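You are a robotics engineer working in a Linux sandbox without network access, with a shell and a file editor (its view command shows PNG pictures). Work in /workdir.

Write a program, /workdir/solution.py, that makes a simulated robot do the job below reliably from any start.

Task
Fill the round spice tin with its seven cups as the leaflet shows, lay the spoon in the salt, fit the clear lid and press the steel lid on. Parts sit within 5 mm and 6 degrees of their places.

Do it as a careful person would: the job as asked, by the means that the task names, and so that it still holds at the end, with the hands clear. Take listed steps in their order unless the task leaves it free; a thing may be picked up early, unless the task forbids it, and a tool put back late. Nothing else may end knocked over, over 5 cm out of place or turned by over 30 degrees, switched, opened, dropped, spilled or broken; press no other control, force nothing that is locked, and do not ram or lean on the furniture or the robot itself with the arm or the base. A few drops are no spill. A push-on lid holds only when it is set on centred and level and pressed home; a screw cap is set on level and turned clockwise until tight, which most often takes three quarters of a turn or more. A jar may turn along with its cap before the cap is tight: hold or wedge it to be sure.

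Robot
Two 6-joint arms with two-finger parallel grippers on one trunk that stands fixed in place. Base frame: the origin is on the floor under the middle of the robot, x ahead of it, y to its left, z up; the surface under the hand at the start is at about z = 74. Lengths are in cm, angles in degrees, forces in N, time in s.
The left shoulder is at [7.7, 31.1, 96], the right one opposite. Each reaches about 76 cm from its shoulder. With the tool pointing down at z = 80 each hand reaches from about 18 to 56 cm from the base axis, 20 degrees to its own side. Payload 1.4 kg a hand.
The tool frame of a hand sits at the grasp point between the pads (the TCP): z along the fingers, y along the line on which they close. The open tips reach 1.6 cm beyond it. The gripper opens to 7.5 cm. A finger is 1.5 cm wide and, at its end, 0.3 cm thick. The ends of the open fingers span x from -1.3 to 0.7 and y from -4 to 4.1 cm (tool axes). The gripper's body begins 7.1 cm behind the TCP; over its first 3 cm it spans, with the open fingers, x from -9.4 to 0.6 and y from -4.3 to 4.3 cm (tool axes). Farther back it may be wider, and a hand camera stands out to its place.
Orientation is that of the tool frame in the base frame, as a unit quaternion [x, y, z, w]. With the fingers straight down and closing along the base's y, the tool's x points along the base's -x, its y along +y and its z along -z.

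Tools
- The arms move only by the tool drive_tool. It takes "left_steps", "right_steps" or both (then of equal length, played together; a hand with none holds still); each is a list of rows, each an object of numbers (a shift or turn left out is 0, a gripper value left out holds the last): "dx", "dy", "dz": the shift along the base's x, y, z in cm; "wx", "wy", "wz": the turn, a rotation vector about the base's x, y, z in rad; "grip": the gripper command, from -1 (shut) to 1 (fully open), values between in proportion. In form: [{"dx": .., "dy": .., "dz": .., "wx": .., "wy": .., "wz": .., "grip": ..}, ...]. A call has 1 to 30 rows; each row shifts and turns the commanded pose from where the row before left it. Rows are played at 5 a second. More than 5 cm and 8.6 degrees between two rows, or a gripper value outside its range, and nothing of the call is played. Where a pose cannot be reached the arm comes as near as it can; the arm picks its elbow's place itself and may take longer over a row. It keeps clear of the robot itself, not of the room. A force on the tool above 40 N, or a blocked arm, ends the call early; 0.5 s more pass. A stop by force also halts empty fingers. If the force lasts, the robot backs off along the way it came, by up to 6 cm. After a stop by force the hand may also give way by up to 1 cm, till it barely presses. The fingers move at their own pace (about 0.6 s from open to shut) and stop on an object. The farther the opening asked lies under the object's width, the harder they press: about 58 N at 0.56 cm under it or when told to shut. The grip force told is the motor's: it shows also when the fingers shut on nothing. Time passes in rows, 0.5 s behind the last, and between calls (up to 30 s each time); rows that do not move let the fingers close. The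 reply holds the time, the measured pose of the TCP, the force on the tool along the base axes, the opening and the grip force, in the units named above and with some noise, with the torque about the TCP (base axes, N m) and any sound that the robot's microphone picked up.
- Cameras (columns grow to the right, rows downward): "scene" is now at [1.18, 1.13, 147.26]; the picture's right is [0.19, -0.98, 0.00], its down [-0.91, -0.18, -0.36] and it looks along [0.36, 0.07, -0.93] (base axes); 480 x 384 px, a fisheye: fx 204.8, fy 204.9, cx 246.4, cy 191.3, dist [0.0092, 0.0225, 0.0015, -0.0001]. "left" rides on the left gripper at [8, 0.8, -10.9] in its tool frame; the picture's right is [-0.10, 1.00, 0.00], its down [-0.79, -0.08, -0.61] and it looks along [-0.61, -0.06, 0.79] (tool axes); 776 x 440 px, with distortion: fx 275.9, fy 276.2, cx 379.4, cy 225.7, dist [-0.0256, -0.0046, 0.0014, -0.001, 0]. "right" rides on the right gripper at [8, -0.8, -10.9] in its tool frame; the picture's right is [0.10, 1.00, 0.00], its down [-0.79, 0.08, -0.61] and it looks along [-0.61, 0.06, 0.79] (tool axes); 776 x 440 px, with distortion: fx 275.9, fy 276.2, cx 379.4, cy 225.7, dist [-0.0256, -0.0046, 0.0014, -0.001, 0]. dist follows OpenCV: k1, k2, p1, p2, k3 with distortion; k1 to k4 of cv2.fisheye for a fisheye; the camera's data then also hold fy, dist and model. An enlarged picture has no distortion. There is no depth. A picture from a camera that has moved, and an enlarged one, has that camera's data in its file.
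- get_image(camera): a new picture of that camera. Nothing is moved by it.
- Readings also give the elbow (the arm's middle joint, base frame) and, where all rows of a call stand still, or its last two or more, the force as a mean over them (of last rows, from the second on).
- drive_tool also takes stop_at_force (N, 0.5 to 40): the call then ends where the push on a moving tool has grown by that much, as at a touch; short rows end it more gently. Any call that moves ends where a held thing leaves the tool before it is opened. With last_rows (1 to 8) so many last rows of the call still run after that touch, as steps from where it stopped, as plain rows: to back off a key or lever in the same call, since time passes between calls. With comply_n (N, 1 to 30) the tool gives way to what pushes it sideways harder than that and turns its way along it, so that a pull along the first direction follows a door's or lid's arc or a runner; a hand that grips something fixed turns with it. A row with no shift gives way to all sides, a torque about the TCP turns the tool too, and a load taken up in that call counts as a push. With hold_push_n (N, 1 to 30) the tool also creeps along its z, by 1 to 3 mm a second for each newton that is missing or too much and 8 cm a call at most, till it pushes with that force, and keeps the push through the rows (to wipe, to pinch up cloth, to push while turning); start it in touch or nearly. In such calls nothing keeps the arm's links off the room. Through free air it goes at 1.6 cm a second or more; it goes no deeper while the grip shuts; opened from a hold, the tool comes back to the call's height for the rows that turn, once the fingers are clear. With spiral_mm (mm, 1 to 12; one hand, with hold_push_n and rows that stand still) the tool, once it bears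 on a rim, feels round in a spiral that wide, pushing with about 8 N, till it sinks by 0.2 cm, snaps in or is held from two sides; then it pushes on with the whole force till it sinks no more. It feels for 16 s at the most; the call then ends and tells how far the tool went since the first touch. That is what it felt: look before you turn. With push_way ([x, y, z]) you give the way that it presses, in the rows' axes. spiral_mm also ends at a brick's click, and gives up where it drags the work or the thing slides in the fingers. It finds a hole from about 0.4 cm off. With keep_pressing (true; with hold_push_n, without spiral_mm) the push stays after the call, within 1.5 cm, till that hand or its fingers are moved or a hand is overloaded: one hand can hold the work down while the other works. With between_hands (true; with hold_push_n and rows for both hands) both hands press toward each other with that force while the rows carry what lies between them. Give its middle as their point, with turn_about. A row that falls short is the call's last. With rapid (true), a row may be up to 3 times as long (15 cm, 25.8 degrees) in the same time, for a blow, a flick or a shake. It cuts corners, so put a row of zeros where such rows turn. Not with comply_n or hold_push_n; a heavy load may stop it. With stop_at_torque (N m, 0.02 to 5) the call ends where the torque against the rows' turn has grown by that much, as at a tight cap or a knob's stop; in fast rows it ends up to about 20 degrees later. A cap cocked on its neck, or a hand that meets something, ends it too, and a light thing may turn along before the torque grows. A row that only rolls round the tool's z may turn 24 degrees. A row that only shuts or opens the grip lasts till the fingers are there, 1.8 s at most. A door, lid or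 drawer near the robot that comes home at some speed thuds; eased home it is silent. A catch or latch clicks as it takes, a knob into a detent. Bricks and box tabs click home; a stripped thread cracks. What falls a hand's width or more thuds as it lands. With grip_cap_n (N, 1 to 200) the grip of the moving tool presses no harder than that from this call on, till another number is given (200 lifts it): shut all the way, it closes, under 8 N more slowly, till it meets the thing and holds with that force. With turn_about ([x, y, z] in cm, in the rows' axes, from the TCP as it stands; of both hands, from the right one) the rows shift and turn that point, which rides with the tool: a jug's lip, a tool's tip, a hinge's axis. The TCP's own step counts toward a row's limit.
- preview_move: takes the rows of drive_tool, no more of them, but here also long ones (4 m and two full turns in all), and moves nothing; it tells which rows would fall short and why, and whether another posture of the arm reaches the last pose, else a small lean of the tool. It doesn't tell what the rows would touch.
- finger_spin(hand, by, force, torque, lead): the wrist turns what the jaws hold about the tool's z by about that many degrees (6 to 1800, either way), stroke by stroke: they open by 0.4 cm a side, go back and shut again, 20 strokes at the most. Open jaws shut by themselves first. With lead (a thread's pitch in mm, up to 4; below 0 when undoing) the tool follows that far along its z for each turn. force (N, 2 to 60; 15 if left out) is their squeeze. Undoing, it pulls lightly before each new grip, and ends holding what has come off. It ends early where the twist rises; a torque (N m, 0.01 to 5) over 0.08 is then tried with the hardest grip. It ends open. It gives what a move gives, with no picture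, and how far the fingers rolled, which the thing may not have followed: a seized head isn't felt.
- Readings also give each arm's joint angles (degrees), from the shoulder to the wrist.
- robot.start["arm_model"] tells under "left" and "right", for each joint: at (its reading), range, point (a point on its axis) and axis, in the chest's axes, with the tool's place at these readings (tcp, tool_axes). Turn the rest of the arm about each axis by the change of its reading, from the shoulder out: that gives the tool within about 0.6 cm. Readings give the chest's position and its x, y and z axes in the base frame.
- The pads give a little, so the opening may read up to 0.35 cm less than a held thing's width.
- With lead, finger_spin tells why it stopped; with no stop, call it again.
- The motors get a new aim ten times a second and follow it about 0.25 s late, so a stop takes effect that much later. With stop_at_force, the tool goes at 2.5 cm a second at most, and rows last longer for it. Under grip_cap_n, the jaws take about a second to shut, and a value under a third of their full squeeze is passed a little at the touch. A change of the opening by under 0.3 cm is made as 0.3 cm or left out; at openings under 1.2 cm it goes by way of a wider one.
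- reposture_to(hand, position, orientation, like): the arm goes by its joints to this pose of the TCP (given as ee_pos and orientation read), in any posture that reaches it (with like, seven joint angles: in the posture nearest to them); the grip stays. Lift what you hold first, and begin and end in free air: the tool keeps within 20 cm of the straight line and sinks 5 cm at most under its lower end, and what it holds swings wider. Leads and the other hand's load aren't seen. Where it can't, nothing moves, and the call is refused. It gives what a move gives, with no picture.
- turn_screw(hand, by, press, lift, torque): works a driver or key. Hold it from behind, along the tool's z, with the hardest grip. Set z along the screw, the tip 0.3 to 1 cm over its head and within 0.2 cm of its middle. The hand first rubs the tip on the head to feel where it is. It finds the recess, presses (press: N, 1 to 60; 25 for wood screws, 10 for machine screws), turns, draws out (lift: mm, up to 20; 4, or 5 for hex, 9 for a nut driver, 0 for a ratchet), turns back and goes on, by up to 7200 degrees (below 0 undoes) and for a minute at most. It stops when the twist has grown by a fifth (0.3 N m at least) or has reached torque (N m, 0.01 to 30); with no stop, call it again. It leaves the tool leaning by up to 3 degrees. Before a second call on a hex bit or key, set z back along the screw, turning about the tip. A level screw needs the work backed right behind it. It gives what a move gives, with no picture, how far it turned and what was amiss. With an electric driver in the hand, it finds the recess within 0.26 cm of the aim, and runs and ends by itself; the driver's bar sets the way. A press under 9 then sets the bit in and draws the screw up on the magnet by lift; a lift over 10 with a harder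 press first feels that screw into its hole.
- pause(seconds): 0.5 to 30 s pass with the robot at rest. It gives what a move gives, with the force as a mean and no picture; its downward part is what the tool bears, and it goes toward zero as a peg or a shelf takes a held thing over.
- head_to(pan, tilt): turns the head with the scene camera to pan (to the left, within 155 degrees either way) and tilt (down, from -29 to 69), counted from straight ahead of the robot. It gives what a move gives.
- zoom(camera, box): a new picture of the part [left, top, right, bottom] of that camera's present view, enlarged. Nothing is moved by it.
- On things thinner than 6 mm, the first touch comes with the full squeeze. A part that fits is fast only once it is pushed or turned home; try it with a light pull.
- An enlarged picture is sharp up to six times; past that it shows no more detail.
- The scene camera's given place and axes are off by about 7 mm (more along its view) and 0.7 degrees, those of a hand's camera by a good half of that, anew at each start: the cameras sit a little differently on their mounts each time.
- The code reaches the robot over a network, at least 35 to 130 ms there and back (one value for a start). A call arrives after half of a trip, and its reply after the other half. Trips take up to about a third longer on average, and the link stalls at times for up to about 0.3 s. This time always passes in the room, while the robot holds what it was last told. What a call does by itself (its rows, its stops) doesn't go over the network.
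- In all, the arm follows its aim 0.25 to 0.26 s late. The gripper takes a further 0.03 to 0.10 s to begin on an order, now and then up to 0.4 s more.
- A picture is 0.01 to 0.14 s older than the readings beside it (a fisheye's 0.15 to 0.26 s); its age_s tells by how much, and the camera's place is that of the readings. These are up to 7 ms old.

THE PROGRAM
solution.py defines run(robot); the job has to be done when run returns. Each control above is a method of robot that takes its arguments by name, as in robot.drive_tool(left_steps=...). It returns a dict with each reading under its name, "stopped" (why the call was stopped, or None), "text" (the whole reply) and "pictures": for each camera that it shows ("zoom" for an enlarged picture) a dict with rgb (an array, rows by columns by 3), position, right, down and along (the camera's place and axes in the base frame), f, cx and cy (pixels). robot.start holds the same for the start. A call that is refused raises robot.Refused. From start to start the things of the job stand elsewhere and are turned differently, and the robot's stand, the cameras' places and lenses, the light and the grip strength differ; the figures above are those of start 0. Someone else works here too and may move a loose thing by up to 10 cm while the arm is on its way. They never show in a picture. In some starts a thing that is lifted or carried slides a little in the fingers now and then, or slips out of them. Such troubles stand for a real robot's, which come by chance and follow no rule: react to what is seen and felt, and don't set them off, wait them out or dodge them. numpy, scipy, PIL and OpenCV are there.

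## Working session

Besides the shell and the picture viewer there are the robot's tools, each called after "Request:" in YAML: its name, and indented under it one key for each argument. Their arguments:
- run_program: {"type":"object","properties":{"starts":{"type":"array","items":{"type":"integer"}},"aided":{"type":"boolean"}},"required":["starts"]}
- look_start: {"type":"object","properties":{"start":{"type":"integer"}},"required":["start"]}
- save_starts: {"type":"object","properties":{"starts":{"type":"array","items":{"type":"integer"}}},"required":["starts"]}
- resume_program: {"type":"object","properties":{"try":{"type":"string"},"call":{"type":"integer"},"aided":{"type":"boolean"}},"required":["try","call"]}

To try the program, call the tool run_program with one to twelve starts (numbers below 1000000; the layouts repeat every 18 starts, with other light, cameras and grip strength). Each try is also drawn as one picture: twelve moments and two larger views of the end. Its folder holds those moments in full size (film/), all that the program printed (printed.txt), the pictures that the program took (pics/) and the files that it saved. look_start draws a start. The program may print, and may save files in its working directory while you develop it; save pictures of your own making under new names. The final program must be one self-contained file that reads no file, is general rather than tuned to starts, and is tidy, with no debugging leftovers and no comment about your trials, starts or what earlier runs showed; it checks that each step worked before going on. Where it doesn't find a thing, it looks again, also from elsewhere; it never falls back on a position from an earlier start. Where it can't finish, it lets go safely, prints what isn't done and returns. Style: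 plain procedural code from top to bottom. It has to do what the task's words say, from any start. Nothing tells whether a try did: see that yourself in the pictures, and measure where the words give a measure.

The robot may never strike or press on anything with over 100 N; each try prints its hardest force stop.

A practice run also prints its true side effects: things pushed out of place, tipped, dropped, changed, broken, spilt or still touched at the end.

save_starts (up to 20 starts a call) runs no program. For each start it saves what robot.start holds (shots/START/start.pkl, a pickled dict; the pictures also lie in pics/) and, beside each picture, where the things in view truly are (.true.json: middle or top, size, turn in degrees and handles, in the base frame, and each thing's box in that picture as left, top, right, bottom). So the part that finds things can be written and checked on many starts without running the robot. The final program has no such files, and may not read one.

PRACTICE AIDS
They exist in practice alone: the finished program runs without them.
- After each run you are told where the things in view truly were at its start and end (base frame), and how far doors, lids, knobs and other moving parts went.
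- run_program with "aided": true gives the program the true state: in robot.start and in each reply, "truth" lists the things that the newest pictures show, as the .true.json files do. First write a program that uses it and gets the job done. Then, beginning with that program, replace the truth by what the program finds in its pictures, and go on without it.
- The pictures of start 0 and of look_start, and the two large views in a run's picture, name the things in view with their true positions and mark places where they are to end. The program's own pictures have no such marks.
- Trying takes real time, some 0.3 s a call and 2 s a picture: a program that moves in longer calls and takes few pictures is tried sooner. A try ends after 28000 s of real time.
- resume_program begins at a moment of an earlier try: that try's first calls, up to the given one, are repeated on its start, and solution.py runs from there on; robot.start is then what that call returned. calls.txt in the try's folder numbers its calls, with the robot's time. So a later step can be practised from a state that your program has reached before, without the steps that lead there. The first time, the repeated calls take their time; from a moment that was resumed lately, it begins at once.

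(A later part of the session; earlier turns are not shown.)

View /workdir/runs/002_start1/pics/000_scene.png

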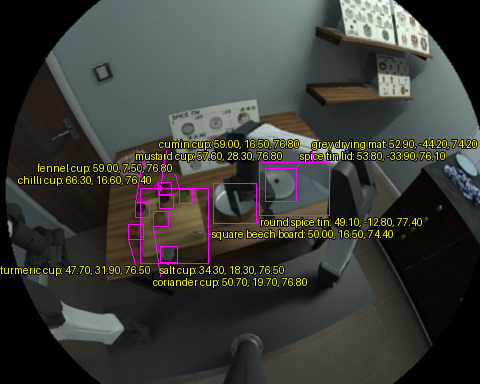

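```bash
cd /workdir; cat > tab.py <<'E'
import json,pickle,sys
for s in range(18):
    T={}
    for c in ['scene','right','left']:
        for t in json.load(open(f'shots/{s}/pics/000_{c}.true.json'))['things']: T[t['name']]=t
    d=pickle.load(open(f'shots/{s}/start.pkl','rb'))
    print('---',s,d['left_ee_pos'],d['right_ee_pos'],d['head pan, tilt'],d['chest position'])
    for n,t in T.items(): print('  ',n.ljust(22),t['centre'],t['size'],t['yaw'],t['tilt'],t['foot_top_z'])
E
python3 tab.py
python3 -c "
import pickle,numpy as np
from PIL import Image
ims=[pickle.load(open(f'shots/{s}/start.pkl','rb'))['pictures']['scene']['rgb'] for s in range(18)]
for k in range(2):
    Image.fromarray(np.vstack([np.hstack(ims[k*9+i*3:k*9+i*3+3]) for i in range(3)])).save(f'/tmp/m{k}.png')
"
```

```text
--- 0 [26.49, 46.31, 96.97] [31.29, -11.46, 97.11] [11.1, 68.8] [-0.02, -0.01, 96.01]
   round spice tin        [43.5, -12.0, 77.4] [17.8, 17.8, 6.8] -90.0 0 [74.0, 80.8]
   salt cup               [27.2, 22.9, 76.8] [5.4, 5.4, 4.0] -97.0 0 [74.8, 78.8]
   turmeric cup           [37.8, 16.3, 76.8] [5.4, 5.4, 4.0] 177.0 0 [74.8, 78.8]
   chilli cup             [59.4, 26.2, 76.0] [5.4, 5.4, 4.0] -12.0 0 [74.0, 78.0]
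   fennel cup             [49.0, 7.5, 76.8] [5.4, 5.4, 4.0] -90.0 0 [74.8, 78.8]
   mustard cup            [27.6, 31.8, 76.5] [5.4, 5.4, 4.0] 11.0 15 [73.8, 79.3]
   coriander cup          [49.8, 27.8, 76.8] [5.4, 5.4, 4.0] -106.0 0 [74.8, 78.8]
   cumin cup              [51.0, 17.7, 76.8] [5.4, 5.4, 4.0] 158.0 0 [74.8, 78.8]
   little spice spoon     [27.7, 3.9, 75.2] [4.4, 2.1, 0.9] 149.0 0 [74.8, 75.7]
   clear inner lid        [34.7, -56.6, 75.5] [16.9, 16.9, 2.1] 24.0 0 [74.5, 76.6]
   spice tin lid          [46.3, -33.1, 76.1] [18.5, 18.5, 3.1] 89.0 0 [74.5, 77.6]
   square beech board     [40.0, 16.5, 74.4] [28.0, 28.0, 0.8] -90.0 0 [74.0, 74.8]
   grey drying mat        [41.4, -41.5, 74.2] [37.0, 29.0, 0.5] -91.0 0 [74.0, 74.5]
   spice tin leaflet      [72.5, -15.3, 87.3] [42.0, 19.3, 26.5] -88.0 0 [74.0, 100.5]
--- 1 [25.93, 46.82, 102.33] [30.56, -13.22, 97.09] [-18.5, 53.5] [0.01, -0.02, 95.99]
   round spice tin        [49.1, -12.8, 77.4] [17.8, 17.8, 6.8] -84.0 0 [74.0, 80.8]
   salt cup               [34.3, 18.3, 76.5] [5.4, 5.4, 4.0] -48.0 13 [73.7, 79.3]
   turmeric cup           [47.7, 31.9, 76.5] [5.4, 5.4, 4.0] 2.0 14 [73.9, 79.1]
   chilli cup             [66.3, 16.6, 76.4] [5.4, 5.4, 4.0] -93.0 11 [73.9, 78.9]
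   fennel cup             [59.0, 7.5, 76.8] [5.4, 5.4, 4.0] -90.0 0 [74.8, 78.8]
   mustard cup            [57.6, 28.3, 76.8] [5.4, 5.4, 4.0] -30.0 0 [74.8, 78.8]
   coriander cup          [50.7, 19.7, 76.8] [5.4, 5.4, 4.0] 88.0 0 [74.8, 78.8]
   cumin cup              [59.0, 16.5, 76.8] [5.4, 5.4, 4.0] -90.0 0 [74.8, 78.8]
   little spice spoon     [40.2, 5.7, 75.2] [4.4, 2.1, 0.9] -105.0 0 [74.8, 75.7]
   clear inner lid        [47.0, -58.9, 75.5] [16.9, 16.9, 2.1] -140.0 0 [74.5, 76.6]
   spice tin lid          [53.8, -33.9, 76.1] [18.5, 18.5, 3.1] -179.0 0 [74.5, 77.6]
   square beech board     [50.0, 16.5, 74.4] [28.0, 28.0, 0.8] -90.0 0 [74.0, 74.8]
   grey drying mat        [52.9, -44.2, 74.2] [37.0, 29.0, 0.5] -92.0 0 [74.0, 74.5]
--- 2 [22.61, 49.72, 100.42] [28.82, -41.99, 96.8] [-17.4, 62.1] [0.02, -0.0, 96.01]
   round spice tin        [53.5, -2.0, 77.4] [17.8, 17.8, 6.8] -90.0 0 [74.0, 80.8]
   salt cup               [50.0, 17.5, 76.8] [5.4, 5.4, 4.0] -90.0 0 [74.8, 78.8]
   turmeric cup           [41.0, 26.5, 76.8] [5.4, 5.4, 4.0] -90.0 0 [74.8, 78.8]
   chilli cup             [59.0, 35.5, 76.8] [5.4, 5.4, 4.0] -90.0 0 [74.8, 78.8]
   fennel cup             [59.0, 17.5, 76.8] [5.4, 5.4, 4.0] -90.0 0 [74.8, 78.8]
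   mustard cup            [52.9, 43.3, 76.0] [5.4, 5.4, 4.0] -12.0 0 [74.0, 78.0]
   coriander cup          [41.3, 40.3, 76.8] [5.4, 5.4, 4.0] -9.0 0 [74.8, 78.8]
   cumin cup              [63.4, 27.3, 76.8] [5.4, 5.4, 4.0] -18.0 0 [74.8, 78.8]
   little spice spoon     [39.7, 12.4, 75.0] [4.4, 2.1, 0.9] 157.0 59 [73.5, 76.5]
   clear inner lid        [39.8, -49.3, 75.5] [16.9, 16.9, 2.1] 8.0 0 [74.5, 76.6]
   spice tin lid          [54.7, -24.9, 76.1] [18.5, 18.5, 3.1] 91.0 0 [74.5, 77.6]
   grey drying mat        [50.1, -33.4, 74.2] [37.0, 29.0, 0.5] -89.0 0 [74.0, 74.5]
   square beech board     [50.0, 26.5, 74.4] [28.0, 28.0, 0.8] -90.0 0 [74.0, 74.8]
--- 3 [31.33, 30.27, 100.29] [29.91, -40.11, 96.76] [-0.2, 43.1] [-0.01, 0.0, 96.0]
   round spice tin        [43.5, -2.0, 77.4] [17.8, 17.8, 6.8] -90.0 0 [74.0, 80.8]
   salt cup               [40.0, 17.5, 76.8] [5.4, 5.4, 4.0] -90.0 0 [74.8, 78.8]
   turmeric cup           [29.5, 27.7, 76.8] [5.4, 5.4, 4.0] 2.0 0 [74.8, 78.8]
   chilli cup             [58.4, 36.9, 76.0] [5.4, 5.4, 4.0] -141.0 0 [74.0, 78.0]
   fennel cup             [49.0, 17.5, 76.8] [5.4, 5.4, 4.0] -90.0 0 [74.8, 78.8]
   mustard cup            [37.0, 41.7, 76.5] [5.4, 5.4, 4.0] 172.0 16 [73.8, 79.3]
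   coriander cup          [27.6, 42.9, 76.4] [5.4, 5.4, 4.0] -69.0 11 [73.8, 79.0]
   cumin cup              [58.4, 24.2, 76.0] [5.4, 5.4, 4.0] 138.0 0 [74.0, 78.0]
   little spice spoon     [34.4, 17.5, 75.2] [4.4, 2.1, 0.9] -90.0 0 [74.8, 75.7]
   clear inner lid        [37.0, -45.9, 75.5] [16.9, 16.9, 2.1] 67.0 0 [74.5, 76.6]
   spice tin lid          [42.9, -24.3, 76.1] [18.5, 18.5, 3.1] 86.0 0 [74.5, 77.6]
   grey drying mat        [37.6, -32.5, 74.2] [37.0, 29.0, 0.5] -94.0 0 [74.0, 74.5]
   square beech board     [40.0, 26.5, 74.4] [28.0, 28.0, 0.8] -90.0 0 [74.0, 74.8]
--- 4 [24.13, 48.39, 97.04] [27.82, -43.79, 96.72] [2.8, 68.8] [0.0, 0.02, 96.0]
   round spice tin        [43.5, -7.0, 77.4] [17.8, 17.8, 6.8] -90.0 0 [74.0, 80.8]
   salt cup               [25.2, 21.7, 76.6] [5.4, 5.4, 4.0] 74.0 19 [73.6, 79.7]
   turmeric cup           [49.9, 37.2, 76.5] [5.4, 5.4, 4.0] -21.0 13 [73.7, 79.2]
   chilli cup             [56.2, 28.6, 76.4] [5.4, 5.4, 4.0] -114.0 11 [73.8, 79.1]
   fennel cup             [49.0, 12.5, 76.8] [5.4, 5.4, 4.0] -90.0 0 [74.8, 78.8]
   mustard cup            [30.2, 32.1, 76.8] [5.4, 5.4, 4.0] -147.0 0 [74.8, 78.8]
   coriander cup          [38.8, 21.2, 76.8] [5.4, 5.4, 4.0] 44.0 0 [74.8, 78.8]
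   cumin cup              [57.4, 14.9, 76.0] [5.4, 5.4, 4.0] -79.0 0 [74.0, 78.0]
   little spice spoon     [30.2, 6.4, 75.0] [4.4, 2.1, 0.9] -117.0 14 [73.9, 76.0]
   clear inner lid        [30.8, -51.6, 75.5] [16.9, 16.9, 2.1] 17.0 0 [74.5, 76.6]
   spice tin lid          [44.8, -28.9, 76.1] [18.5, 18.5, 3.1] 94.0 0 [74.5, 77.6]
   grey drying mat        [40.7, -37.8, 74.2] [37.0, 29.0, 0.5] -86.0 0 [74.0, 74.5]
   square beech board     [40.0, 21.5, 74.4] [28.0, 28.0, 0.8] -90.0 0 [74.0, 74.8]
--- 5 [26.42, 46.04, 96.92] [34.53, -19.16, 97.09] [-11.4, 47.9] [-0.0, -0.0, 96.01]
   round spice tin        [51.3, -13.3, 77.4] [17.8, 17.8, 6.8] -85.0 0 [74.0, 80.8]
   salt cup               [39.3, 0.8, 76.5] [5.4, 5.4, 4.0] 168.0 13 [73.8, 79.1]
   turmeric cup           [38.3, 19.4, 76.8] [5.4, 5.4, 4.0] 0.0 0 [74.8, 78.8]
   chilli cup             [65.1, 26.8, 76.6] [5.4, 5.4, 4.0] -36.0 17 [73.6, 79.6]
   fennel cup             [59.0, 7.5, 76.8] [5.4, 5.4, 4.0] -90.0 0 [74.8, 78.8]
   mustard cup            [39.8, 29.1, 76.8] [5.4, 5.4, 4.0] 52.0 0 [74.8, 78.8]
   coriander cup          [49.7, 20.9, 76.8] [5.4, 5.4, 4.0] 39.0 0 [74.8, 78.8]
   cumin cup              [66.2, 16.0, 76.4] [5.4, 5.4, 4.0] 127.0 11 [73.7, 79.1]
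   little spice spoon     [50.5, 9.7, 75.2] [4.4, 2.1, 0.9] -30.0 0 [74.8, 75.7]
   clear inner lid        [52.4, -57.7, 75.5] [16.9, 16.9, 2.1] -178.0 0 [74.5, 76.6]
   spice tin lid          [57.1, -37.8, 76.1] [18.5, 18.5, 3.1] 81.0 0 [74.5, 77.6]
   grey drying mat        [51.0, -45.4, 74.2] [37.0, 29.0, 0.5] -99.0 0 [74.0, 74.5]
   square beech board     [50.0, 16.5, 74.4] [28.0, 28.0, 0.8] -90.0 0 [74.0, 74.8]
--- 6 [29.4, 41.12, 98.91] [29.24, -26.46, 100.68] [1.0, 52.8] [-0.01, -0.01, 96.01]
   round spice tin        [51.7, -24.2, 77.4] [17.8, 17.8, 6.8] -88.0 0 [74.0, 80.8]
   salt cup               [50.0, -2.5, 76.8] [5.4, 5.4, 4.0] -90.0 0 [74.8, 78.8]
   turmeric cup           [41.0, 6.5, 76.8] [5.4, 5.4, 4.0] -90.0 0 [74.8, 78.8]
   chilli cup             [68.3, 16.8, 76.0] [5.4, 5.4, 4.0] -66.0 0 [74.0, 78.0]
   fennel cup             [59.0, -2.5, 76.8] [5.4, 5.4, 4.0] -90.0 0 [74.8, 78.8]
   mustard cup            [58.5, 4.7, 76.8] [5.4, 5.4, 4.0] -100.0 0 [74.8, 78.8]
   coriander cup          [51.9, 12.9, 76.8] [5.4, 5.4, 4.0] -103.0 0 [74.8, 78.8]
   cumin cup              [68.9, 7.4, 76.0] [5.4, 5.4, 4.0] 161.0 0 [74.0, 78.0]
   little spice spoon     [44.4, -8.1, 74.7] [4.4, 2.1, 0.9] -1.0 55 [73.5, 76.0]
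   clear inner lid        [50.5, -69.1, 75.5] [16.9, 16.9, 2.1] 147.0 0 [74.5, 76.6]
   spice tin lid          [56.0, -46.8, 76.1] [18.5, 18.5, 3.1] 178.0 0 [74.5, 77.6]
--- 7 [29.17, 41.75, 99.03] [22.25, -50.01, 102.22] [-27.6, 58.7] [0.0, 0.01, 96.0]
   round spice tin        [50.5, -23.7, 77.4] [17.8, 17.8, 6.8] -90.0 0 [74.0, 80.8]
   salt cup               [49.9, -0.5, 76.8] [5.4, 5.4, 4.0] -90.0 0 [74.8, 78.8]
   turmeric cup           [38.6, 10.7, 76.8] [5.4, 5.4, 4.0] -172.0 0 [74.8, 78.8]
   chilli cup             [70.3, 12.7, 76.0] [5.4, 5.4, 4.0] -151.0 0 [74.0, 78.0]
   fennel cup             [63.2, 1.5, 76.8] [5.4, 5.4, 4.0] -180.0 0 [74.8, 78.8]
   mustard cup            [38.2, 21.1, 76.8] [5.4, 5.4, 4.0] -169.0 0 [74.8, 78.8]
   coriander cup          [50.4, 13.0, 76.8] [5.4, 5.4, 4.0] -56.0 0 [74.8, 78.8]
   cumin cup              [58.9, 8.4, 76.8] [5.4, 5.4, 4.0] -90.0 0 [74.8, 78.8]
   little spice spoon     [43.1, -4.7, 75.2] [4.4, 2.1, 0.9] -128.0 0 [74.8, 75.7]
   clear inner lid        [42.0, -71.8, 75.5] [16.9, 16.9, 2.1] 174.0 0 [74.5, 76.6]
   spice tin lid          [53.1, -49.2, 76.1] [18.5, 18.5, 3.1] 21.0 0 [74.5, 77.6]
   grey drying mat        [52.5, -56.7, 74.2] [37.0, 29.0, 0.5] -92.0 0 [74.0, 74.5]
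--- 8 [24.55, 47.66, 102.74] [31.81, -9.85, 97.07] [-20.6, 42.9] [-0.0, 0.0, 96.0]
   round spice tin        [42.0, -10.3, 77.4] [17.8, 17.8, 6.8] -91.0 0 [74.0, 80.8]
   salt cup               [40.0, 12.5, 76.8] [5.4, 5.4, 4.0] -90.0 0 [74.8, 78.8]
   turmeric cup           [28.5, 21.2, 76.8] [5.4, 5.4, 4.0] 93.0 0 [74.8, 78.8]
   chilli cup             [58.6, 21.7, 76.0] [5.4, 5.4, 4.0] -122.0 0 [74.0, 78.0]
   fennel cup             [49.0, 12.5, 76.8] [5.4, 5.4, 4.0] -90.0 0 [74.8, 78.8]
   mustard cup            [37.6, 22.9, 76.8] [5.4, 5.4, 4.0] 61.0 0 [74.8, 78.8]
   coriander cup          [46.5, 30.6, 76.8] [5.4, 5.4, 4.0] -142.0 0 [74.8, 78.8]
   cumin cup              [49.0, 21.5, 76.8] [5.4, 5.4, 4.0] -90.0 0 [74.8, 78.8]
   little spice spoon     [30.2, 11.2, 75.2] [4.4, 2.1, 0.9] -76.0 0 [74.8, 75.7]
   clear inner lid        [30.6, -53.3, 75.5] [16.9, 16.9, 2.1] 88.0 0 [74.5, 76.6]
   spice tin lid          [45.9, -32.3, 76.1] [18.5, 18.5, 3.1] 92.0 0 [74.5, 77.6]
   square beech board     [40.0, 21.5, 74.4] [28.0, 28.0, 0.8] -90.0 0 [74.0, 74.8]
   grey drying mat        [41.4, -40.9, 74.2] [37.0, 29.0, 0.5] -88.0 0 [74.0, 74.5]
   spice tin leaflet      [74.0, -9.1, 87.3] [42.0, 19.3, 26.5] -99.0 0 [74.0, 100.5]
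--- 9 [33.7, 20.58, 97.11] [31.41, -11.23, 97.08] [22.3, 63.0] [-0.01, -0.02, 96.0]
   round spice tin        [48.5, -7.0, 77.4] [17.8, 17.8, 6.8] -90.0 0 [74.0, 80.8]
   salt cup               [40.9, 6.8, 76.7] [5.4, 5.4, 4.0] -108.0 20 [73.6, 79.7]
   turmeric cup           [36.0, 21.5, 76.8] [5.4, 5.4, 4.0] -90.0 0 [74.8, 78.8]
   chilli cup             [54.2, 27.2, 76.8] [5.4, 5.4, 4.0] -143.0 0 [74.8, 78.8]
   fennel cup             [61.6, 14.1, 76.3] [5.4, 5.4, 4.0] 88.0 9 [73.9, 78.7]
   mustard cup            [33.2, 37.5, 76.4] [5.4, 5.4, 4.0] -119.0 12 [73.7, 79.1]
   coriander cup          [51.1, 37.5, 76.4] [5.4, 5.4, 4.0] 55.0 12 [73.7, 79.1]
   cumin cup              [64.9, 25.6, 76.0] [5.4, 5.4, 4.0] -87.0 0 [74.0, 78.0]
   little spice spoon     [31.0, 15.2, 74.9] [4.4, 2.1, 0.9] 48.0 31 [73.5, 76.3]
   clear inner lid        [40.9, -55.5, 75.5] [16.9, 16.9, 2.1] -106.0 0 [74.5, 76.6]
   spice tin lid          [43.2, -30.8, 76.1] [18.5, 18.5, 3.1] -147.0 0 [74.5, 77.6]
   square beech board     [45.0, 21.5, 74.4] [28.0, 28.0, 0.8] -90.0 0 [74.0, 74.8]
   grey drying mat        [45.0, -38.1, 74.2] [37.0, 29.0, 0.5] -90.0 0 [74.0, 74.5]
--- 10 [27.38, 44.47, 97.01] [34.5, -19.13, 97.09] [-7.9, 68.8] [0.01, 0.01, 96.0]
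   round spice tin        [35.4, -14.4, 77.4] [17.8, 17.8, 6.8] -83.0 0 [74.0, 80.8]
   salt cup               [32.6, 1.7, 76.6] [5.4, 5.4, 4.0] -6.0 20 [73.8, 79.5]
   turmeric cup           [23.1, 15.4, 76.8] [5.4, 5.4, 4.0] 154.0 0 [74.8, 78.8]
   chilli cup             [44.0, 25.5, 76.8] [5.4, 5.4, 4.0] -90.0 0 [74.8, 78.8]
   fennel cup             [44.0, 7.5, 76.8] [5.4, 5.4, 4.0] -90.0 0 [74.8, 78.8]
   mustard cup            [25.4, 29.8, 76.8] [5.4, 5.4, 4.0] -132.0 0 [74.8, 78.8]
   coriander cup          [34.1, 23.0, 76.8] [5.4, 5.4, 4.0] 93.0 0 [74.8, 78.8]
   cumin cup              [44.0, 16.5, 76.8] [5.4, 5.4, 4.0] -90.0 0 [74.8, 78.8]
   little spice spoon     [20.1, 3.9, 75.0] [4.4, 2.1, 0.9] 152.0 15 [73.9, 76.1]
   clear inner lid        [28.6, -58.4, 75.5] [16.9, 16.9, 2.1] 85.0 0 [74.5, 76.6]
   spice tin lid          [41.6, -40.2, 76.1] [18.5, 18.5, 3.1] 82.0 0 [74.5, 77.6]
   grey drying mat        [35.7, -48.0, 74.2] [37.0, 29.0, 0.5] -98.0 0 [74.0, 74.5]
   spice tin leaflet      [69.3, -15.4, 87.3] [42.0, 19.3, 26.5] -96.0 0 [74.0, 100.5]
   square beech board     [35.0, 16.5, 74.4] [28.0, 28.0, 0.8] -90.0 0 [74.0, 74.8]
--- 11 [28.83, 16.77, 101.24] [31.08, -11.48, 97.06] [-13.1, 62.5] [0.0, 0.01, 95.99]
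   round spice tin        [42.2, -7.8, 77.4] [17.8, 17.8, 6.8] -90.0 0 [74.0, 80.8]
   salt cup               [45.1, 13.9, 76.8] [5.4, 5.4, 4.0] 178.0 0 [74.8, 78.8]
   turmeric cup           [30.4, 37.0, 76.5] [5.4, 5.4, 4.0] 118.0 14 [73.7, 79.3]
   chilli cup             [55.4, 28.9, 76.5] [5.4, 5.4, 4.0] 22.0 14 [73.7, 79.3]
   fennel cup             [59.2, 17.0, 76.0] [5.4, 5.4, 4.0] -157.0 0 [74.0, 78.0]
   mustard cup            [44.2, 38.4, 76.0] [5.4, 5.4, 4.0] 91.0 0 [74.0, 78.0]
   coriander cup          [31.3, 20.5, 76.8] [5.4, 5.4, 4.0] -26.0 0 [74.8, 78.8]
   cumin cup              [49.0, 21.5, 76.8] [5.4, 5.4, 4.0] -90.0 0 [74.8, 78.8]
   little spice spoon     [32.8, 11.5, 75.2] [4.4, 2.1, 0.9] -128.0 0 [74.8, 75.7]
   clear inner lid        [41.3, -52.6, 75.5] [16.9, 16.9, 2.1] 168.0 0 [74.5, 76.6]
   spice tin lid          [46.3, -30.6, 76.1] [18.5, 18.5, 3.1] 93.0 0 [74.5, 77.6]
   square beech board     [40.0, 21.5, 74.4] [28.0, 28.0, 0.8] -90.0 0 [74.0, 74.8]
   grey drying mat        [42.0, -39.3, 74.2] [37.0, 29.0, 0.5] -87.0 0 [74.0, 74.5]
   spice tin leaflet      [71.9, -12.4, 87.3] [42.0, 19.3, 26.5] -94.0 0 [74.0, 100.5]
--- 12 [30.04, 39.36, 96.97] [35.02, -31.91, 97.08] [-17.4, 61.3] [-0.02, -0.01, 96.01]
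   round spice tin        [37.9, -24.8, 77.4] [17.8, 17.8, 6.8] -89.0 0 [74.0, 80.8]
   salt cup               [35.0, -2.5, 76.8] [5.4, 5.4, 4.0] -90.0 0 [74.8, 78.8]
   turmeric cup           [27.9, 5.0, 76.8] [5.4, 5.4, 4.0] 104.0 0 [74.8, 78.8]
   chilli cup             [44.0, 15.5, 76.8] [5.4, 5.4, 4.0] -90.0 0 [74.8, 78.8]
   fennel cup             [44.0, -2.5, 76.8] [5.4, 5.4, 4.0] -90.0 0 [74.8, 78.8]
   mustard cup            [27.4, 16.0, 76.8] [5.4, 5.4, 4.0] -94.0 0 [74.8, 78.8]
   coriander cup          [35.9, 22.4, 76.4] [5.4, 5.4, 4.0] -13.0 12 [73.8, 79.1]
   cumin cup              [48.7, 7.0, 76.8] [5.4, 5.4, 4.0] -34.0 0 [74.8, 78.8]
   little spice spoon     [21.7, -8.1, 74.5] [4.4, 2.1, 0.9] 162.0 0 [74.0, 74.9]
   clear inner lid        [36.4, -68.9, 75.5] [16.9, 16.9, 2.1] -113.0 0 [74.5, 76.6]
   spice tin lid          [42.0, -46.5, 76.1] [18.5, 18.5, 3.1] 90.0 0 [74.5, 77.6]
   grey drying mat        [37.2, -55.0, 74.2] [37.0, 29.0, 0.5] -90.0 0 [74.0, 74.5]
   spice tin leaflet      [69.3, -25.3, 87.3] [42.0, 19.3, 26.5] -83.0 0 [74.0, 100.5]
   square beech board     [35.0, 6.5, 74.4] [28.0, 28.0, 0.8] -90.0 0 [74.0, 74.8]
--- 13 [34.87, 19.09, 97.06] [30.7, -12.84, 100.05] [10.8, 68.8] [-0.01, -0.0, 96.0]
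   round spice tin        [53.5, -12.0, 77.4] [17.8, 17.8, 6.8] -90.0 0 [74.0, 80.8]
   salt cup               [57.2, 10.1, 76.8] [5.4, 5.4, 4.0] -67.0 0 [74.8, 78.8]
   turmeric cup           [45.0, 15.7, 76.8] [5.4, 5.4, 4.0] -110.0 0 [74.8, 78.8]
   chilli cup             [58.7, 21.1, 76.8] [5.4, 5.4, 4.0] 94.0 0 [74.8, 78.8]
   fennel cup             [66.6, 14.2, 76.3] [5.4, 5.4, 4.0] -4.0 9 [73.9, 78.8]
   mustard cup            [38.7, 24.7, 76.8] [5.4, 5.4, 4.0] 64.0 0 [74.8, 78.8]
   coriander cup          [49.5, 32.6, 76.4] [5.4, 5.4, 4.0] 10.0 11 [73.8, 79.0]
   cumin cup              [69.8, 24.5, 76.0] [5.4, 5.4, 4.0] -133.0 0 [74.0, 78.0]
   little spice spoon     [41.0, 2.3, 74.8] [4.4, 2.1, 0.9] 41.0 12 [73.9, 75.7]
   clear inner lid        [41.5, -59.7, 75.5] [16.9, 16.9, 2.1] -74.0 0 [74.5, 76.6]
   spice tin lid          [54.0, -32.4, 76.1] [18.5, 18.5, 3.1] -91.0 0 [74.5, 77.6]
   square beech board     [50.0, 16.5, 74.4] [28.0, 28.0, 0.8] -90.0 0 [74.0, 74.8]
--- 14 [26.77, 45.81, 97.01] [25.33, -10.3, 100.96] [-14.1, 42.1] [-0.0, -0.01, 96.0]
   round spice tin        [48.5, -12.0, 77.4] [17.8, 17.8, 6.8] -90.0 0 [74.0, 80.8]
   salt cup               [45.0, 7.5, 76.8] [5.4, 5.4, 4.0] -90.0 0 [74.8, 78.8]
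   turmeric cup           [44.0, 14.9, 76.8] [5.4, 5.4, 4.0] -15.0 0 [74.8, 78.8]
   chilli cup             [64.4, 12.3, 76.0] [5.4, 5.4, 4.0] 76.0 0 [74.0, 78.0]
   fennel cup             [54.0, 7.5, 76.8] [5.4, 5.4, 4.0] -90.0 0 [74.8, 78.8]
   mustard cup            [38.4, 31.2, 76.7] [5.4, 5.4, 4.0] 94.0 20 [73.8, 79.5]
   coriander cup          [48.0, 27.4, 76.8] [5.4, 5.4, 4.0] -22.0 0 [74.8, 78.8]
   cumin cup              [61.2, 26.1, 76.4] [5.4, 5.4, 4.0] -12.0 11 [73.8, 79.0]
   little spice spoon     [34.7, 0.2, 74.4] [4.4, 2.1, 0.9] -91.0 0 [74.0, 74.9]
   clear inner lid        [38.6, -61.5, 75.5] [16.9, 16.9, 2.1] -74.0 0 [74.5, 76.6]
   spice tin lid          [36.8, -36.4, 76.1] [18.5, 18.5, 3.1] 37.0 0 [74.5, 77.6]
   square beech board     [45.0, 16.5, 74.4] [28.0, 28.0, 0.8] -90.0 0 [74.0, 74.8]
--- 15 [24.55, 48.71, 97.0] [27.7, -44.09, 96.97] [15.9, 55.8] [-0.01, 0.01, 96.02]
   round spice tin        [50.5, -8.3, 77.4] [17.8, 17.8, 6.8] -94.0 0 [74.0, 80.8]
   salt cup               [46.1, 10.5, 76.8] [5.4, 5.4, 4.0] 111.0 0 [74.8, 78.8]
   turmeric cup           [44.2, 24.3, 76.8] [5.4, 5.4, 4.0] -60.0 0 [74.8, 78.8]
   chilli cup             [59.0, 30.5, 76.8] [5.4, 5.4, 4.0] -90.0 0 [74.8, 78.8]
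   fennel cup             [59.0, 12.5, 76.8] [5.4, 5.4, 4.0] -90.0 0 [74.8, 78.8]
   mustard cup            [38.3, 33.8, 76.8] [5.4, 5.4, 4.0] 51.0 0 [74.8, 78.8]
   coriander cup          [50.6, 34.2, 76.8] [5.4, 5.4, 4.0] 77.0 0 [74.8, 78.8]
   cumin cup              [67.2, 21.3, 76.0] [5.4, 5.4, 4.0] 179.0 0 [74.0, 78.0]
   little spice spoon     [35.6, 11.6, 74.8] [4.4, 2.1, 0.9] -64.0 13 [73.8, 75.8]
   clear inner lid        [50.3, -55.6, 75.5] [16.9, 16.9, 2.1] -148.0 0 [74.5, 76.6]
   spice tin lid          [56.3, -30.9, 76.1] [18.5, 18.5, 3.1] 88.0 0 [74.5, 77.6]
   grey drying mat        [51.2, -39.2, 74.2] [37.0, 29.0, 0.5] -92.0 0 [74.0, 74.5]
   square beech board     [50.0, 21.5, 74.4] [28.0, 28.0, 0.8] -90.0 0 [74.0, 74.8]
--- 16 [35.15, 27.41, 96.99] [28.59, -42.11, 96.92] [-25.4, 51.8] [0.0, -0.01, 96.0]
   round spice tin        [43.5, -2.0, 77.4] [17.8, 17.8, 6.8] -90.0 0 [74.0, 80.8]
   salt cup               [40.0, 17.5, 76.8] [5.4, 5.4, 4.0] -90.0 0 [74.8, 78.8]
   turmeric cup           [31.0, 26.5, 76.8] [5.4, 5.4, 4.0] -90.0 0 [74.8, 78.8]
   chilli cup             [58.2, 33.4, 76.0] [5.4, 5.4, 4.0] -98.0 0 [74.0, 78.0]
   fennel cup             [49.0, 17.5, 76.8] [5.4, 5.4, 4.0] -90.0 0 [74.8, 78.8]
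   mustard cup            [52.0, 42.1, 76.5] [5.4, 5.4, 4.0] 122.0 14 [73.7, 79.3]
   coriander cup          [41.5, 25.6, 76.8] [5.4, 5.4, 4.0] 87.0 0 [74.8, 78.8]
   cumin cup              [56.7, 24.4, 76.0] [5.4, 5.4, 4.0] -158.0 0 [74.0, 78.0]
   little spice spoon     [34.1, 14.2, 75.2] [4.4, 2.1, 0.9] 76.0 0 [74.8, 75.7]
   clear inner lid        [34.2, -47.6, 75.5] [16.9, 16.9, 2.1] 66.0 0 [74.5, 76.6]
   spice tin lid          [44.5, -24.3, 76.1] [18.5, 18.5, 3.1] 88.0 0 [74.5, 77.6]
   square beech board     [40.0, 26.5, 74.4] [28.0, 28.0, 0.8] -90.0 0 [74.0, 74.8]
   grey drying mat        [39.4, -32.6, 74.2] [37.0, 29.0, 0.5] -92.0 0 [74.0, 74.5]
--- 17 [27.52, 44.4, 101.67] [36.29, -20.84, 97.06] [2.7, 68.8] [-0.01, 0.0, 96.01]
   round spice tin        [48.5, -17.0, 77.4] [17.8, 17.8, 6.8] -90.0 0 [74.0, 80.8]
   salt cup               [45.1, 5.3, 76.8] [5.4, 5.4, 4.0] -92.0 0 [74.8, 78.8]
   turmeric cup           [36.0, 19.9, 76.8] [5.4, 5.4, 4.0] -125.0 0 [74.8, 78.8]
   chilli cup             [62.3, 12.6, 76.0] [5.4, 5.4, 4.0] -126.0 0 [74.0, 78.0]
   fennel cup             [54.1, 5.1, 76.8] [5.4, 5.4, 4.0] -92.0 0 [74.8, 78.8]
   mustard cup            [38.8, 28.2, 76.8] [5.4, 5.4, 4.0] -53.0 0 [74.8, 78.8]
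   coriander cup          [46.2, 15.5, 76.8] [5.4, 5.4, 4.0] -70.0 0 [74.8, 78.8]
   cumin cup              [54.3, 14.1, 76.8] [5.4, 5.4, 4.0] -92.0 0 [74.8, 78.8]
   little spice spoon     [31.3, 2.4, 75.2] [4.4, 2.1, 0.9] -124.0 0 [74.8, 75.7]
   clear inner lid        [43.5, -64.2, 75.5] [16.9, 16.9, 2.1] 134.0 0 [74.5, 76.6]
   spice tin lid          [46.0, -37.8, 76.1] [18.5, 18.5, 3.1] 175.0 0 [74.5, 77.6]
   grey drying mat        [47.7, -46.8, 74.2] [37.0, 29.0, 0.5] -88.0 0 [74.0, 74.5]
   square beech board     [45.3, 14.3, 74.4] [28.0, 28.0, 0.8] -92.0 0 [74.0, 74.8]
   spice tin leaflet      [78.9, -17.0, 87.3] [42.0, 19.3, 26.5] -85.0 0 [74.0, 100.5]
```

View /tmp/m0.png

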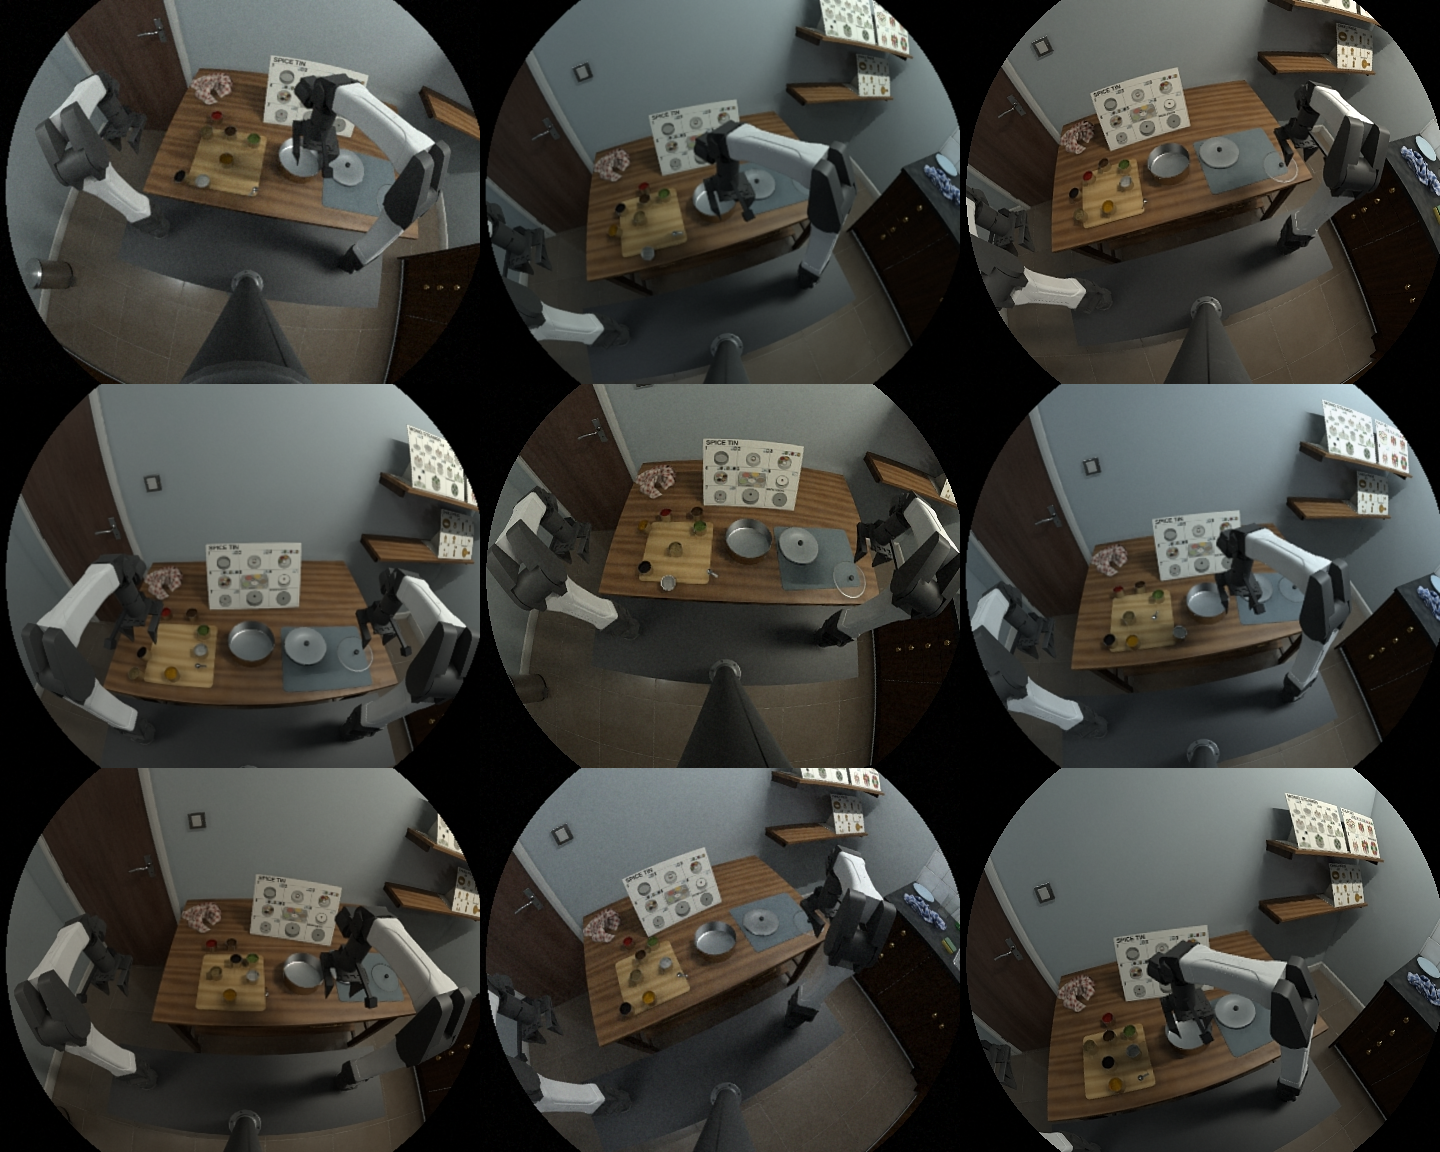

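View /tmp/m1.png

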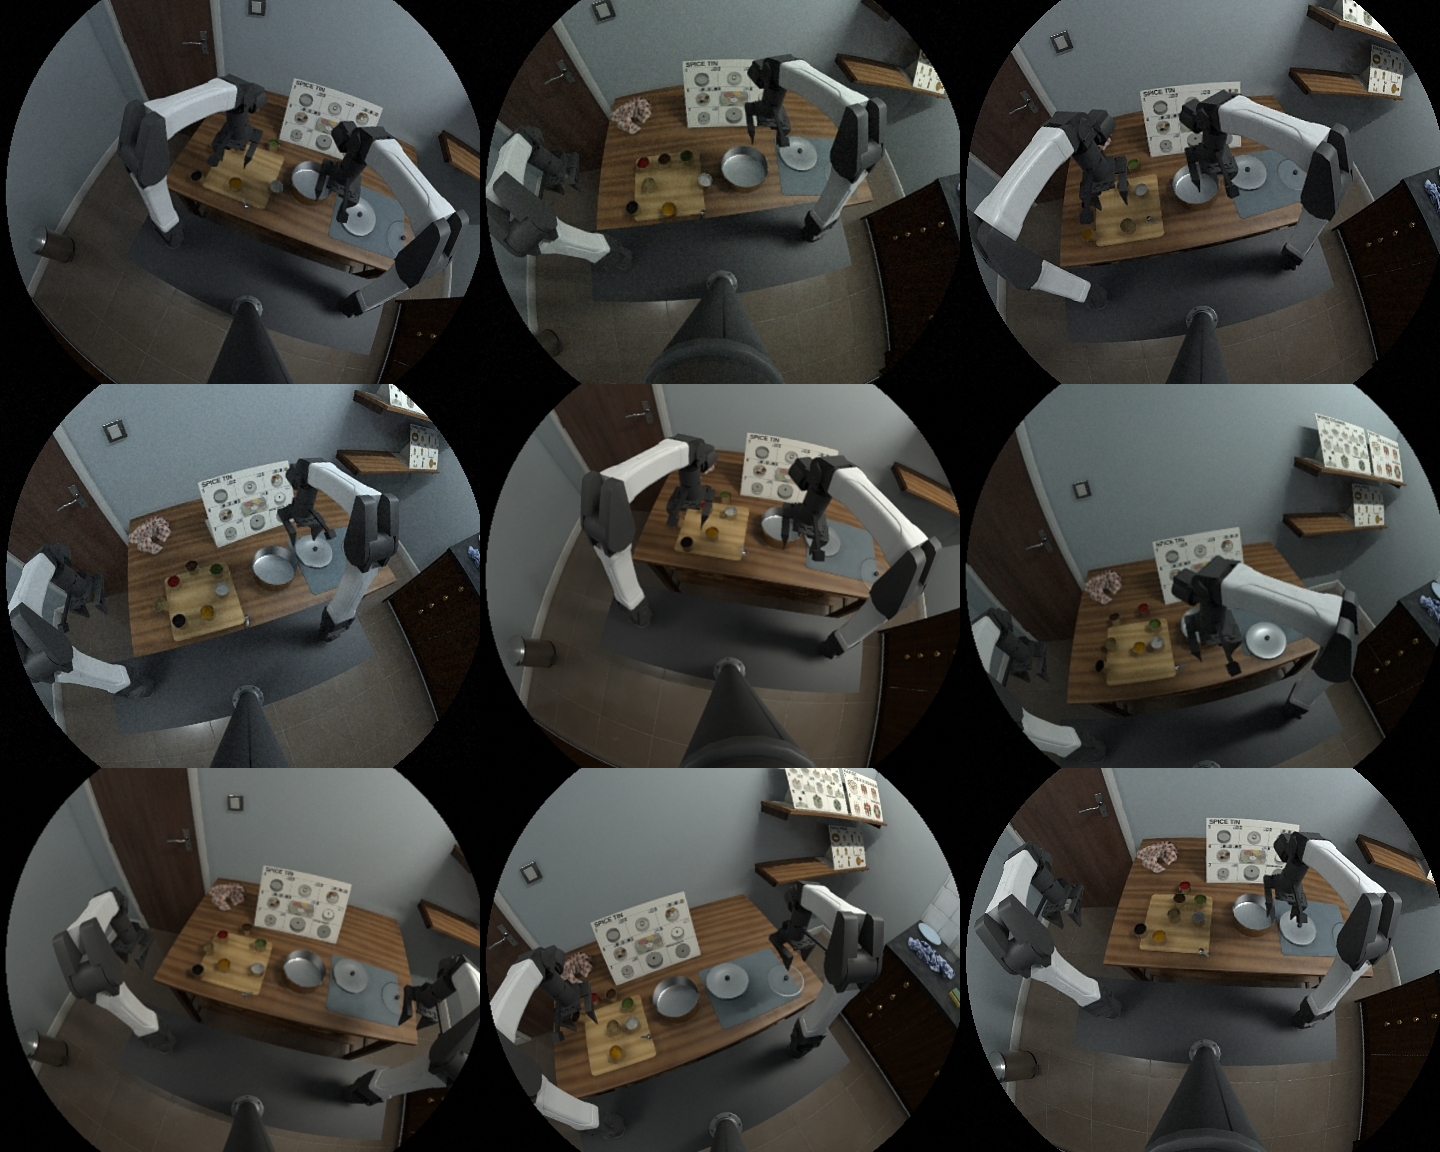

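```bash
cd /workdir; cat > solution.py <<'E'
import numpy as np, pickle
from PIL import Image
def run(robot):
    print([m for m in dir(robot) if not m.startswith('_')])
    r=robot.zoom(camera='scene',box=[218,50,328,130])
    print(r['text']); print({k:(v if k!='rgb' else v.shape) for k,v in r['pictures']['zoom'].items()})
    for box in ([220,54,275,95],[270,54,325,95],[220,85,275,126],[270,85,325,126],[150,115,245,210],[235,125,400,220]):
        r=robot.zoom(camera='scene',box=box)
    r=robot.head_to(pan=0,tilt=50)
    print(r['text'], list(r.get('pictures',{})))
    r=robot.drive_tool(right_steps=[dict(dy=3.6,dz=0.5,dx=0.5)]*10)
    print(r['text'], list(r.get('pictures',{})))
    r=robot.drive_tool(right_steps=[dict(wy=-0.1)]*4)
    print(r['text'], list(r.get('pictures',{})))
    r=robot.get_image(camera='right')
    print(r['text'], list(r.get('pictures',{})))
E
```

```text
(no output)
```

Request:
run_program:
  starts: [4]

```text
start 4: the program ran to its end; ended at 6 s after 11 calls; force stops 0; side effects: none; picture: runs/003_start4/film.png
truly, at the start (base frame, cm): round spice tin middle [43.5, -7.0, 77.4], turned -90.0 degrees; salt cup middle [25.2, 21.7, 76.6], turned 74.0 degrees; turmeric cup middle [49.9, 37.2, 76.5], turned -21.0 degrees; chilli cup middle [56.2, 28.6, 76.4], turned -114.0 degrees; fennel cup middle [49.0, 12.5, 76.8], turned -90.0 degrees; mustard cup middle [30.2, 32.1, 76.8], turned -147.0 degrees; coriander cup middle [38.8, 21.2, 76.8], turned 44.0 degrees; cumin cup middle [57.4, 14.9, 76.0], turned -79.0 degrees; little spice spoon middle [30.2, 6.4, 75.0], turned -117.0 degrees; clear inner lid middle [30.8, -51.6, 75.5], turned 17.0 degrees; spice tin lid middle [44.8, -28.9, 76.1], turned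 94.0 degrees; grey drying mat middle [40.7, -37.8, 74.2], turned -86.0 degrees; square beech board middle [40.0, 21.5, 74.4], turned -90.0 degrees
truly, at the end (base frame, cm): round spice tin middle [43.5, -7.0, 77.4], turned -90.0 degrees; salt cup middle [25.2, 21.7, 76.6], turned 74.0 degrees; turmeric cup middle [49.9, 37.2, 76.5], turned -21.0 degrees; chilli cup middle [56.2, 28.6, 76.4], turned -114.0 degrees; fennel cup middle [49.0, 12.5, 76.8], turned -90.0 degrees; mustard cup middle [30.2, 32.1, 76.8], turned -147.0 degrees; coriander cup middle [38.8, 21.2, 76.8], turned 44.0 degrees; cumin cup middle [57.4, 14.9, 76.0], turned -79.0 degrees; little spice spoon middle [30.2, 6.4, 75.0], turned -117.0 degrees; clear inner lid middle [30.8, -51.6, 75.5], turned 17.0 degrees; spice tin lid middle [44.8, -28.9, 76.1], turned 94.0 degrees; square beech board middle [40.0, 21.5, 74.4], turned -90.0 degrees; grey drying mat middle [40.7, -37.8, 74.2], turned -86.0 degrees; spice tin leaflet middle [73.7, -8.1, 87.3], turned -90.0 degrees
': 119.0, 'cy': 663.7, 'age_s': 0.212, 'rgb': (480, 480, 3)}
time: 1.7
left_ee_pos: [24.13, 48.39, 97.04]
left_orientation: [-0.001, 1.0, 0.006, 0.001]
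left_ft_force: [-0.1, 0.8, 0.4]
left_torque: [0.0, -0.01, -0.03]
left_finger_gap: 7.5
left_gripper_force: 0.1
left_joint angles: [-39.0, 3.7, 0.0, 103.0, 72.9, 90.5, -38.9]
left_elbow: [8.9, 32.3, 122.32]
right_ee_pos: [27.82, -43.8, 96.72]
right_orientation: [0.001, 1.0, -0.007, 0.0]
right_ft_force: [0.0, 0.8, 0.2]
right_torque: [0.0, -0.01, 0.01]
right_finger_gap: 7.5
right_gripper_force: 0.0
right_joint angles: [-27.3, 5.0, 0.0, 102.3, 72.3, 90.7, -27.3]
right_elbow: [9.79, -32.0, 122.31]
chest position: [0.0, 0.02, 96.0]
chest axes: [[1.0, 0.0, 0.0], [0.0, 1.0, 0.0], [0.0, 0.0, 1.0]]
head pan, tilt: [0.0, 50.0] []
time: 4.2
left_ee_pos: [24.11, 48.41, 97.04]
left_orientation: [-0.001, 1.0, 0.006, 0.001]
left_ft_force: [0.4, -0.9, 0.0]
left_torque: [-0.01, 0.0, 0.01]
left_finger_gap: 7.5
left_gripper_force: 0.0
left_joint angles: [-39.0, 3.7, 0.0, 103.0, 72.9, 90.5, -38.9]
left_elbow: [8.9, 32.3, 122.32]
right_ee_pos: [32.38, -9.89, 101.33]
right_orientation: [0.0, 1.0, 0.0, 0.0]
right_ft_force: [5.2, 1.9, 3.5]
right_torque: [0.0, 0.07, 0.06]
right_finger_gap: 7.5
right_gripper_force: 0.1
right_joint angles: [33.1, 22.3, 0.0, 70.1, 87.5, 89.9, 33.2]
right_elbow: [16.08, -23.4, 120.41]
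right hand out of reach, approached as far as the arm can: row 10 (row 10: joint 4 at its end (1 is at the shoulder); short by 2.2 cm and 0.0 degrees)
right joints allow a turn about the tool's z of: [80.0, -20.0]
chest position: [0.0, 0.02, 96.0]
chest axes: [[1.0, 0.0, 0.0], [0.0, 1.0, 0.0], [0.0, 0.0, 1.0]]
head pan, tilt: [0.0, 50.0] []
time: 5.6
left_ee_pos: [24.13, 48.39, 97.04]
left_orientation: [-0.001, 1.0, 0.006, 0.001]
left_ft_force: [0.5, -0.5, -0.4]
left_torque: [0.02, 0.02, 0.02]
left_finger_gap: 7.5
left_gripper_force: 0.0
left_joint angles: [-39.0, 3.7, 0.0, 103.0, 72.9, 90.5, -38.9]
left_elbow: [8.9, 32.3, 122.32]
right_ee_pos: [32.56, -9.95, 101.31]
right_orientation: [0.001, 0.98, -0.004, 0.197]
right_ft_force: [2.7, 2.3, 2.1]
right_torque: [0.02, 0.07, 0.03]
right_finger_gap: 7.5
right_gripper_force: 0.0
right_joint angles: [39.9, 4.9, 0.0, 91.8, 65.8, 104.7, 37.7]
right_elbow: [9.3, -27.3, 122.29]
right joints allow a turn about the tool's z of: [80.0, -160.0]
chest position: [0.0, 0.02, 96.0]
chest axes: [[1.0, 0.0, 0.0], [0.0, 1.0, 0.0], [0.0, 0.0, 1.0]]
head pan, tilt: [0.0, 50.0] []
taken ['right']
```

```bash
cd /workdir; ls runs/003_start4 runs/003_start4/pics; head -c 900 runs/003_start4/printed.txt; cat runs/003_start4/calls.txt; python3 -c "
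from PIL import Image
import glob
fs=sorted(glob.glob('runs/003_start4/pics/*zoom*.png'))
print([(f,Image.open(f).size) for f in fs])
W=Image.new('RGB',(1300,1000))
for i,f in enumerate(fs[1:5]): W.paste(Image.open(f),((i%2)*650,(i//2)*500))
W.save('/tmp/a.png')
"
```

```text
runs/003_start4:
calls.txt
film
film.png
pics
printed.txt
solution.py

runs/003_start4/pics:
000_left.json
000_left.png
000_right.json
000_right.png
000_scene.json
000_scene.png
001_zoom.json
001_zoom.png
002_zoom.json
002_zoom.png
003_zoom.json
003_zoom.png
004_zoom.json
004_zoom.png
005_zoom.json
005_zoom.png
006_zoom.json
006_zoom.png
007_zoom.json
007_zoom.png
012_right.json
012_right.png
['Refused', 'start']
3.52 times; it has an f, cx and cy of its own
{'position': array([  1.28,   0.28, 147.26]), 'right': array([ 0.0484, -0.9988,  0.    ]), 'down': array([-0.9309, -0.0451, -0.3624]), 'along': array([ 0.3619,  0.0175, -0.932 ]), 'f': 721.8, 'cx': 119.0, 'cy': 663.7, 'age_s': 0.212, 'rgb': (480, 480, 3)}
time: 1.7
left_ee_pos: [24.13, 48.39, 97.04]
left_orientation: [-0.001, 1.0, 0.006, 0.001]
left_ft_force: [-0.1, 0.8, 0.4]
left_torque: [0.0, -0.01, -0.03]
left_finger_gap: 7.5
left_gripper_force: 0.1
left_joint angles: [-39.0, 3.7, 0.0, 103.0, 72.9, 90.5, -38.9]
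left_elbow: [8.9, 32.3, 122.32]
right_ee_pos: [27.82, -43.8, 96.72]
right_orientation: [0.001, 1.0, -0.007, 0.0]
right_ft_force: [0.0, 0.8, 0.2]
right_torque: [0.0, -0.01, 0.01]
right_finger_gap: 7.5
right_gripper_force: 0.0
right_joint angles: [-27.3, 5.0, 0.0, 102.3, 72.3, 90.7, -27.3]
right_elbow: [9.79, -32.1 0.1 s zoom
2 0.1 s zoom
3 0.2 s zoom
4 0.2 s zoom
5 0.3 s zoom
6 0.3 s zoom
7 0.4 s zoom
8 1.7 s head_to
9 4.2 s drive_tool
10 5.6 s drive_tool
11 5.6 s get_image
[('runs/003_start4/pics/001_zoom.png', (480, 480)), ('runs/003_start4/pics/002_zoom.png', (480, 480)), ('runs/003_start4/pics/003_zoom.png', (480, 480)), ('runs/003_start4/pics/004_zoom.png', (480, 480)), ('runs/003_start4/pics/005_zoom.png', (480, 480)), ('runs/003_start4/pics/006_zoom.png', (480, 480)), ('runs/003_start4/pics/007_zoom.png', (480, 480))]
```

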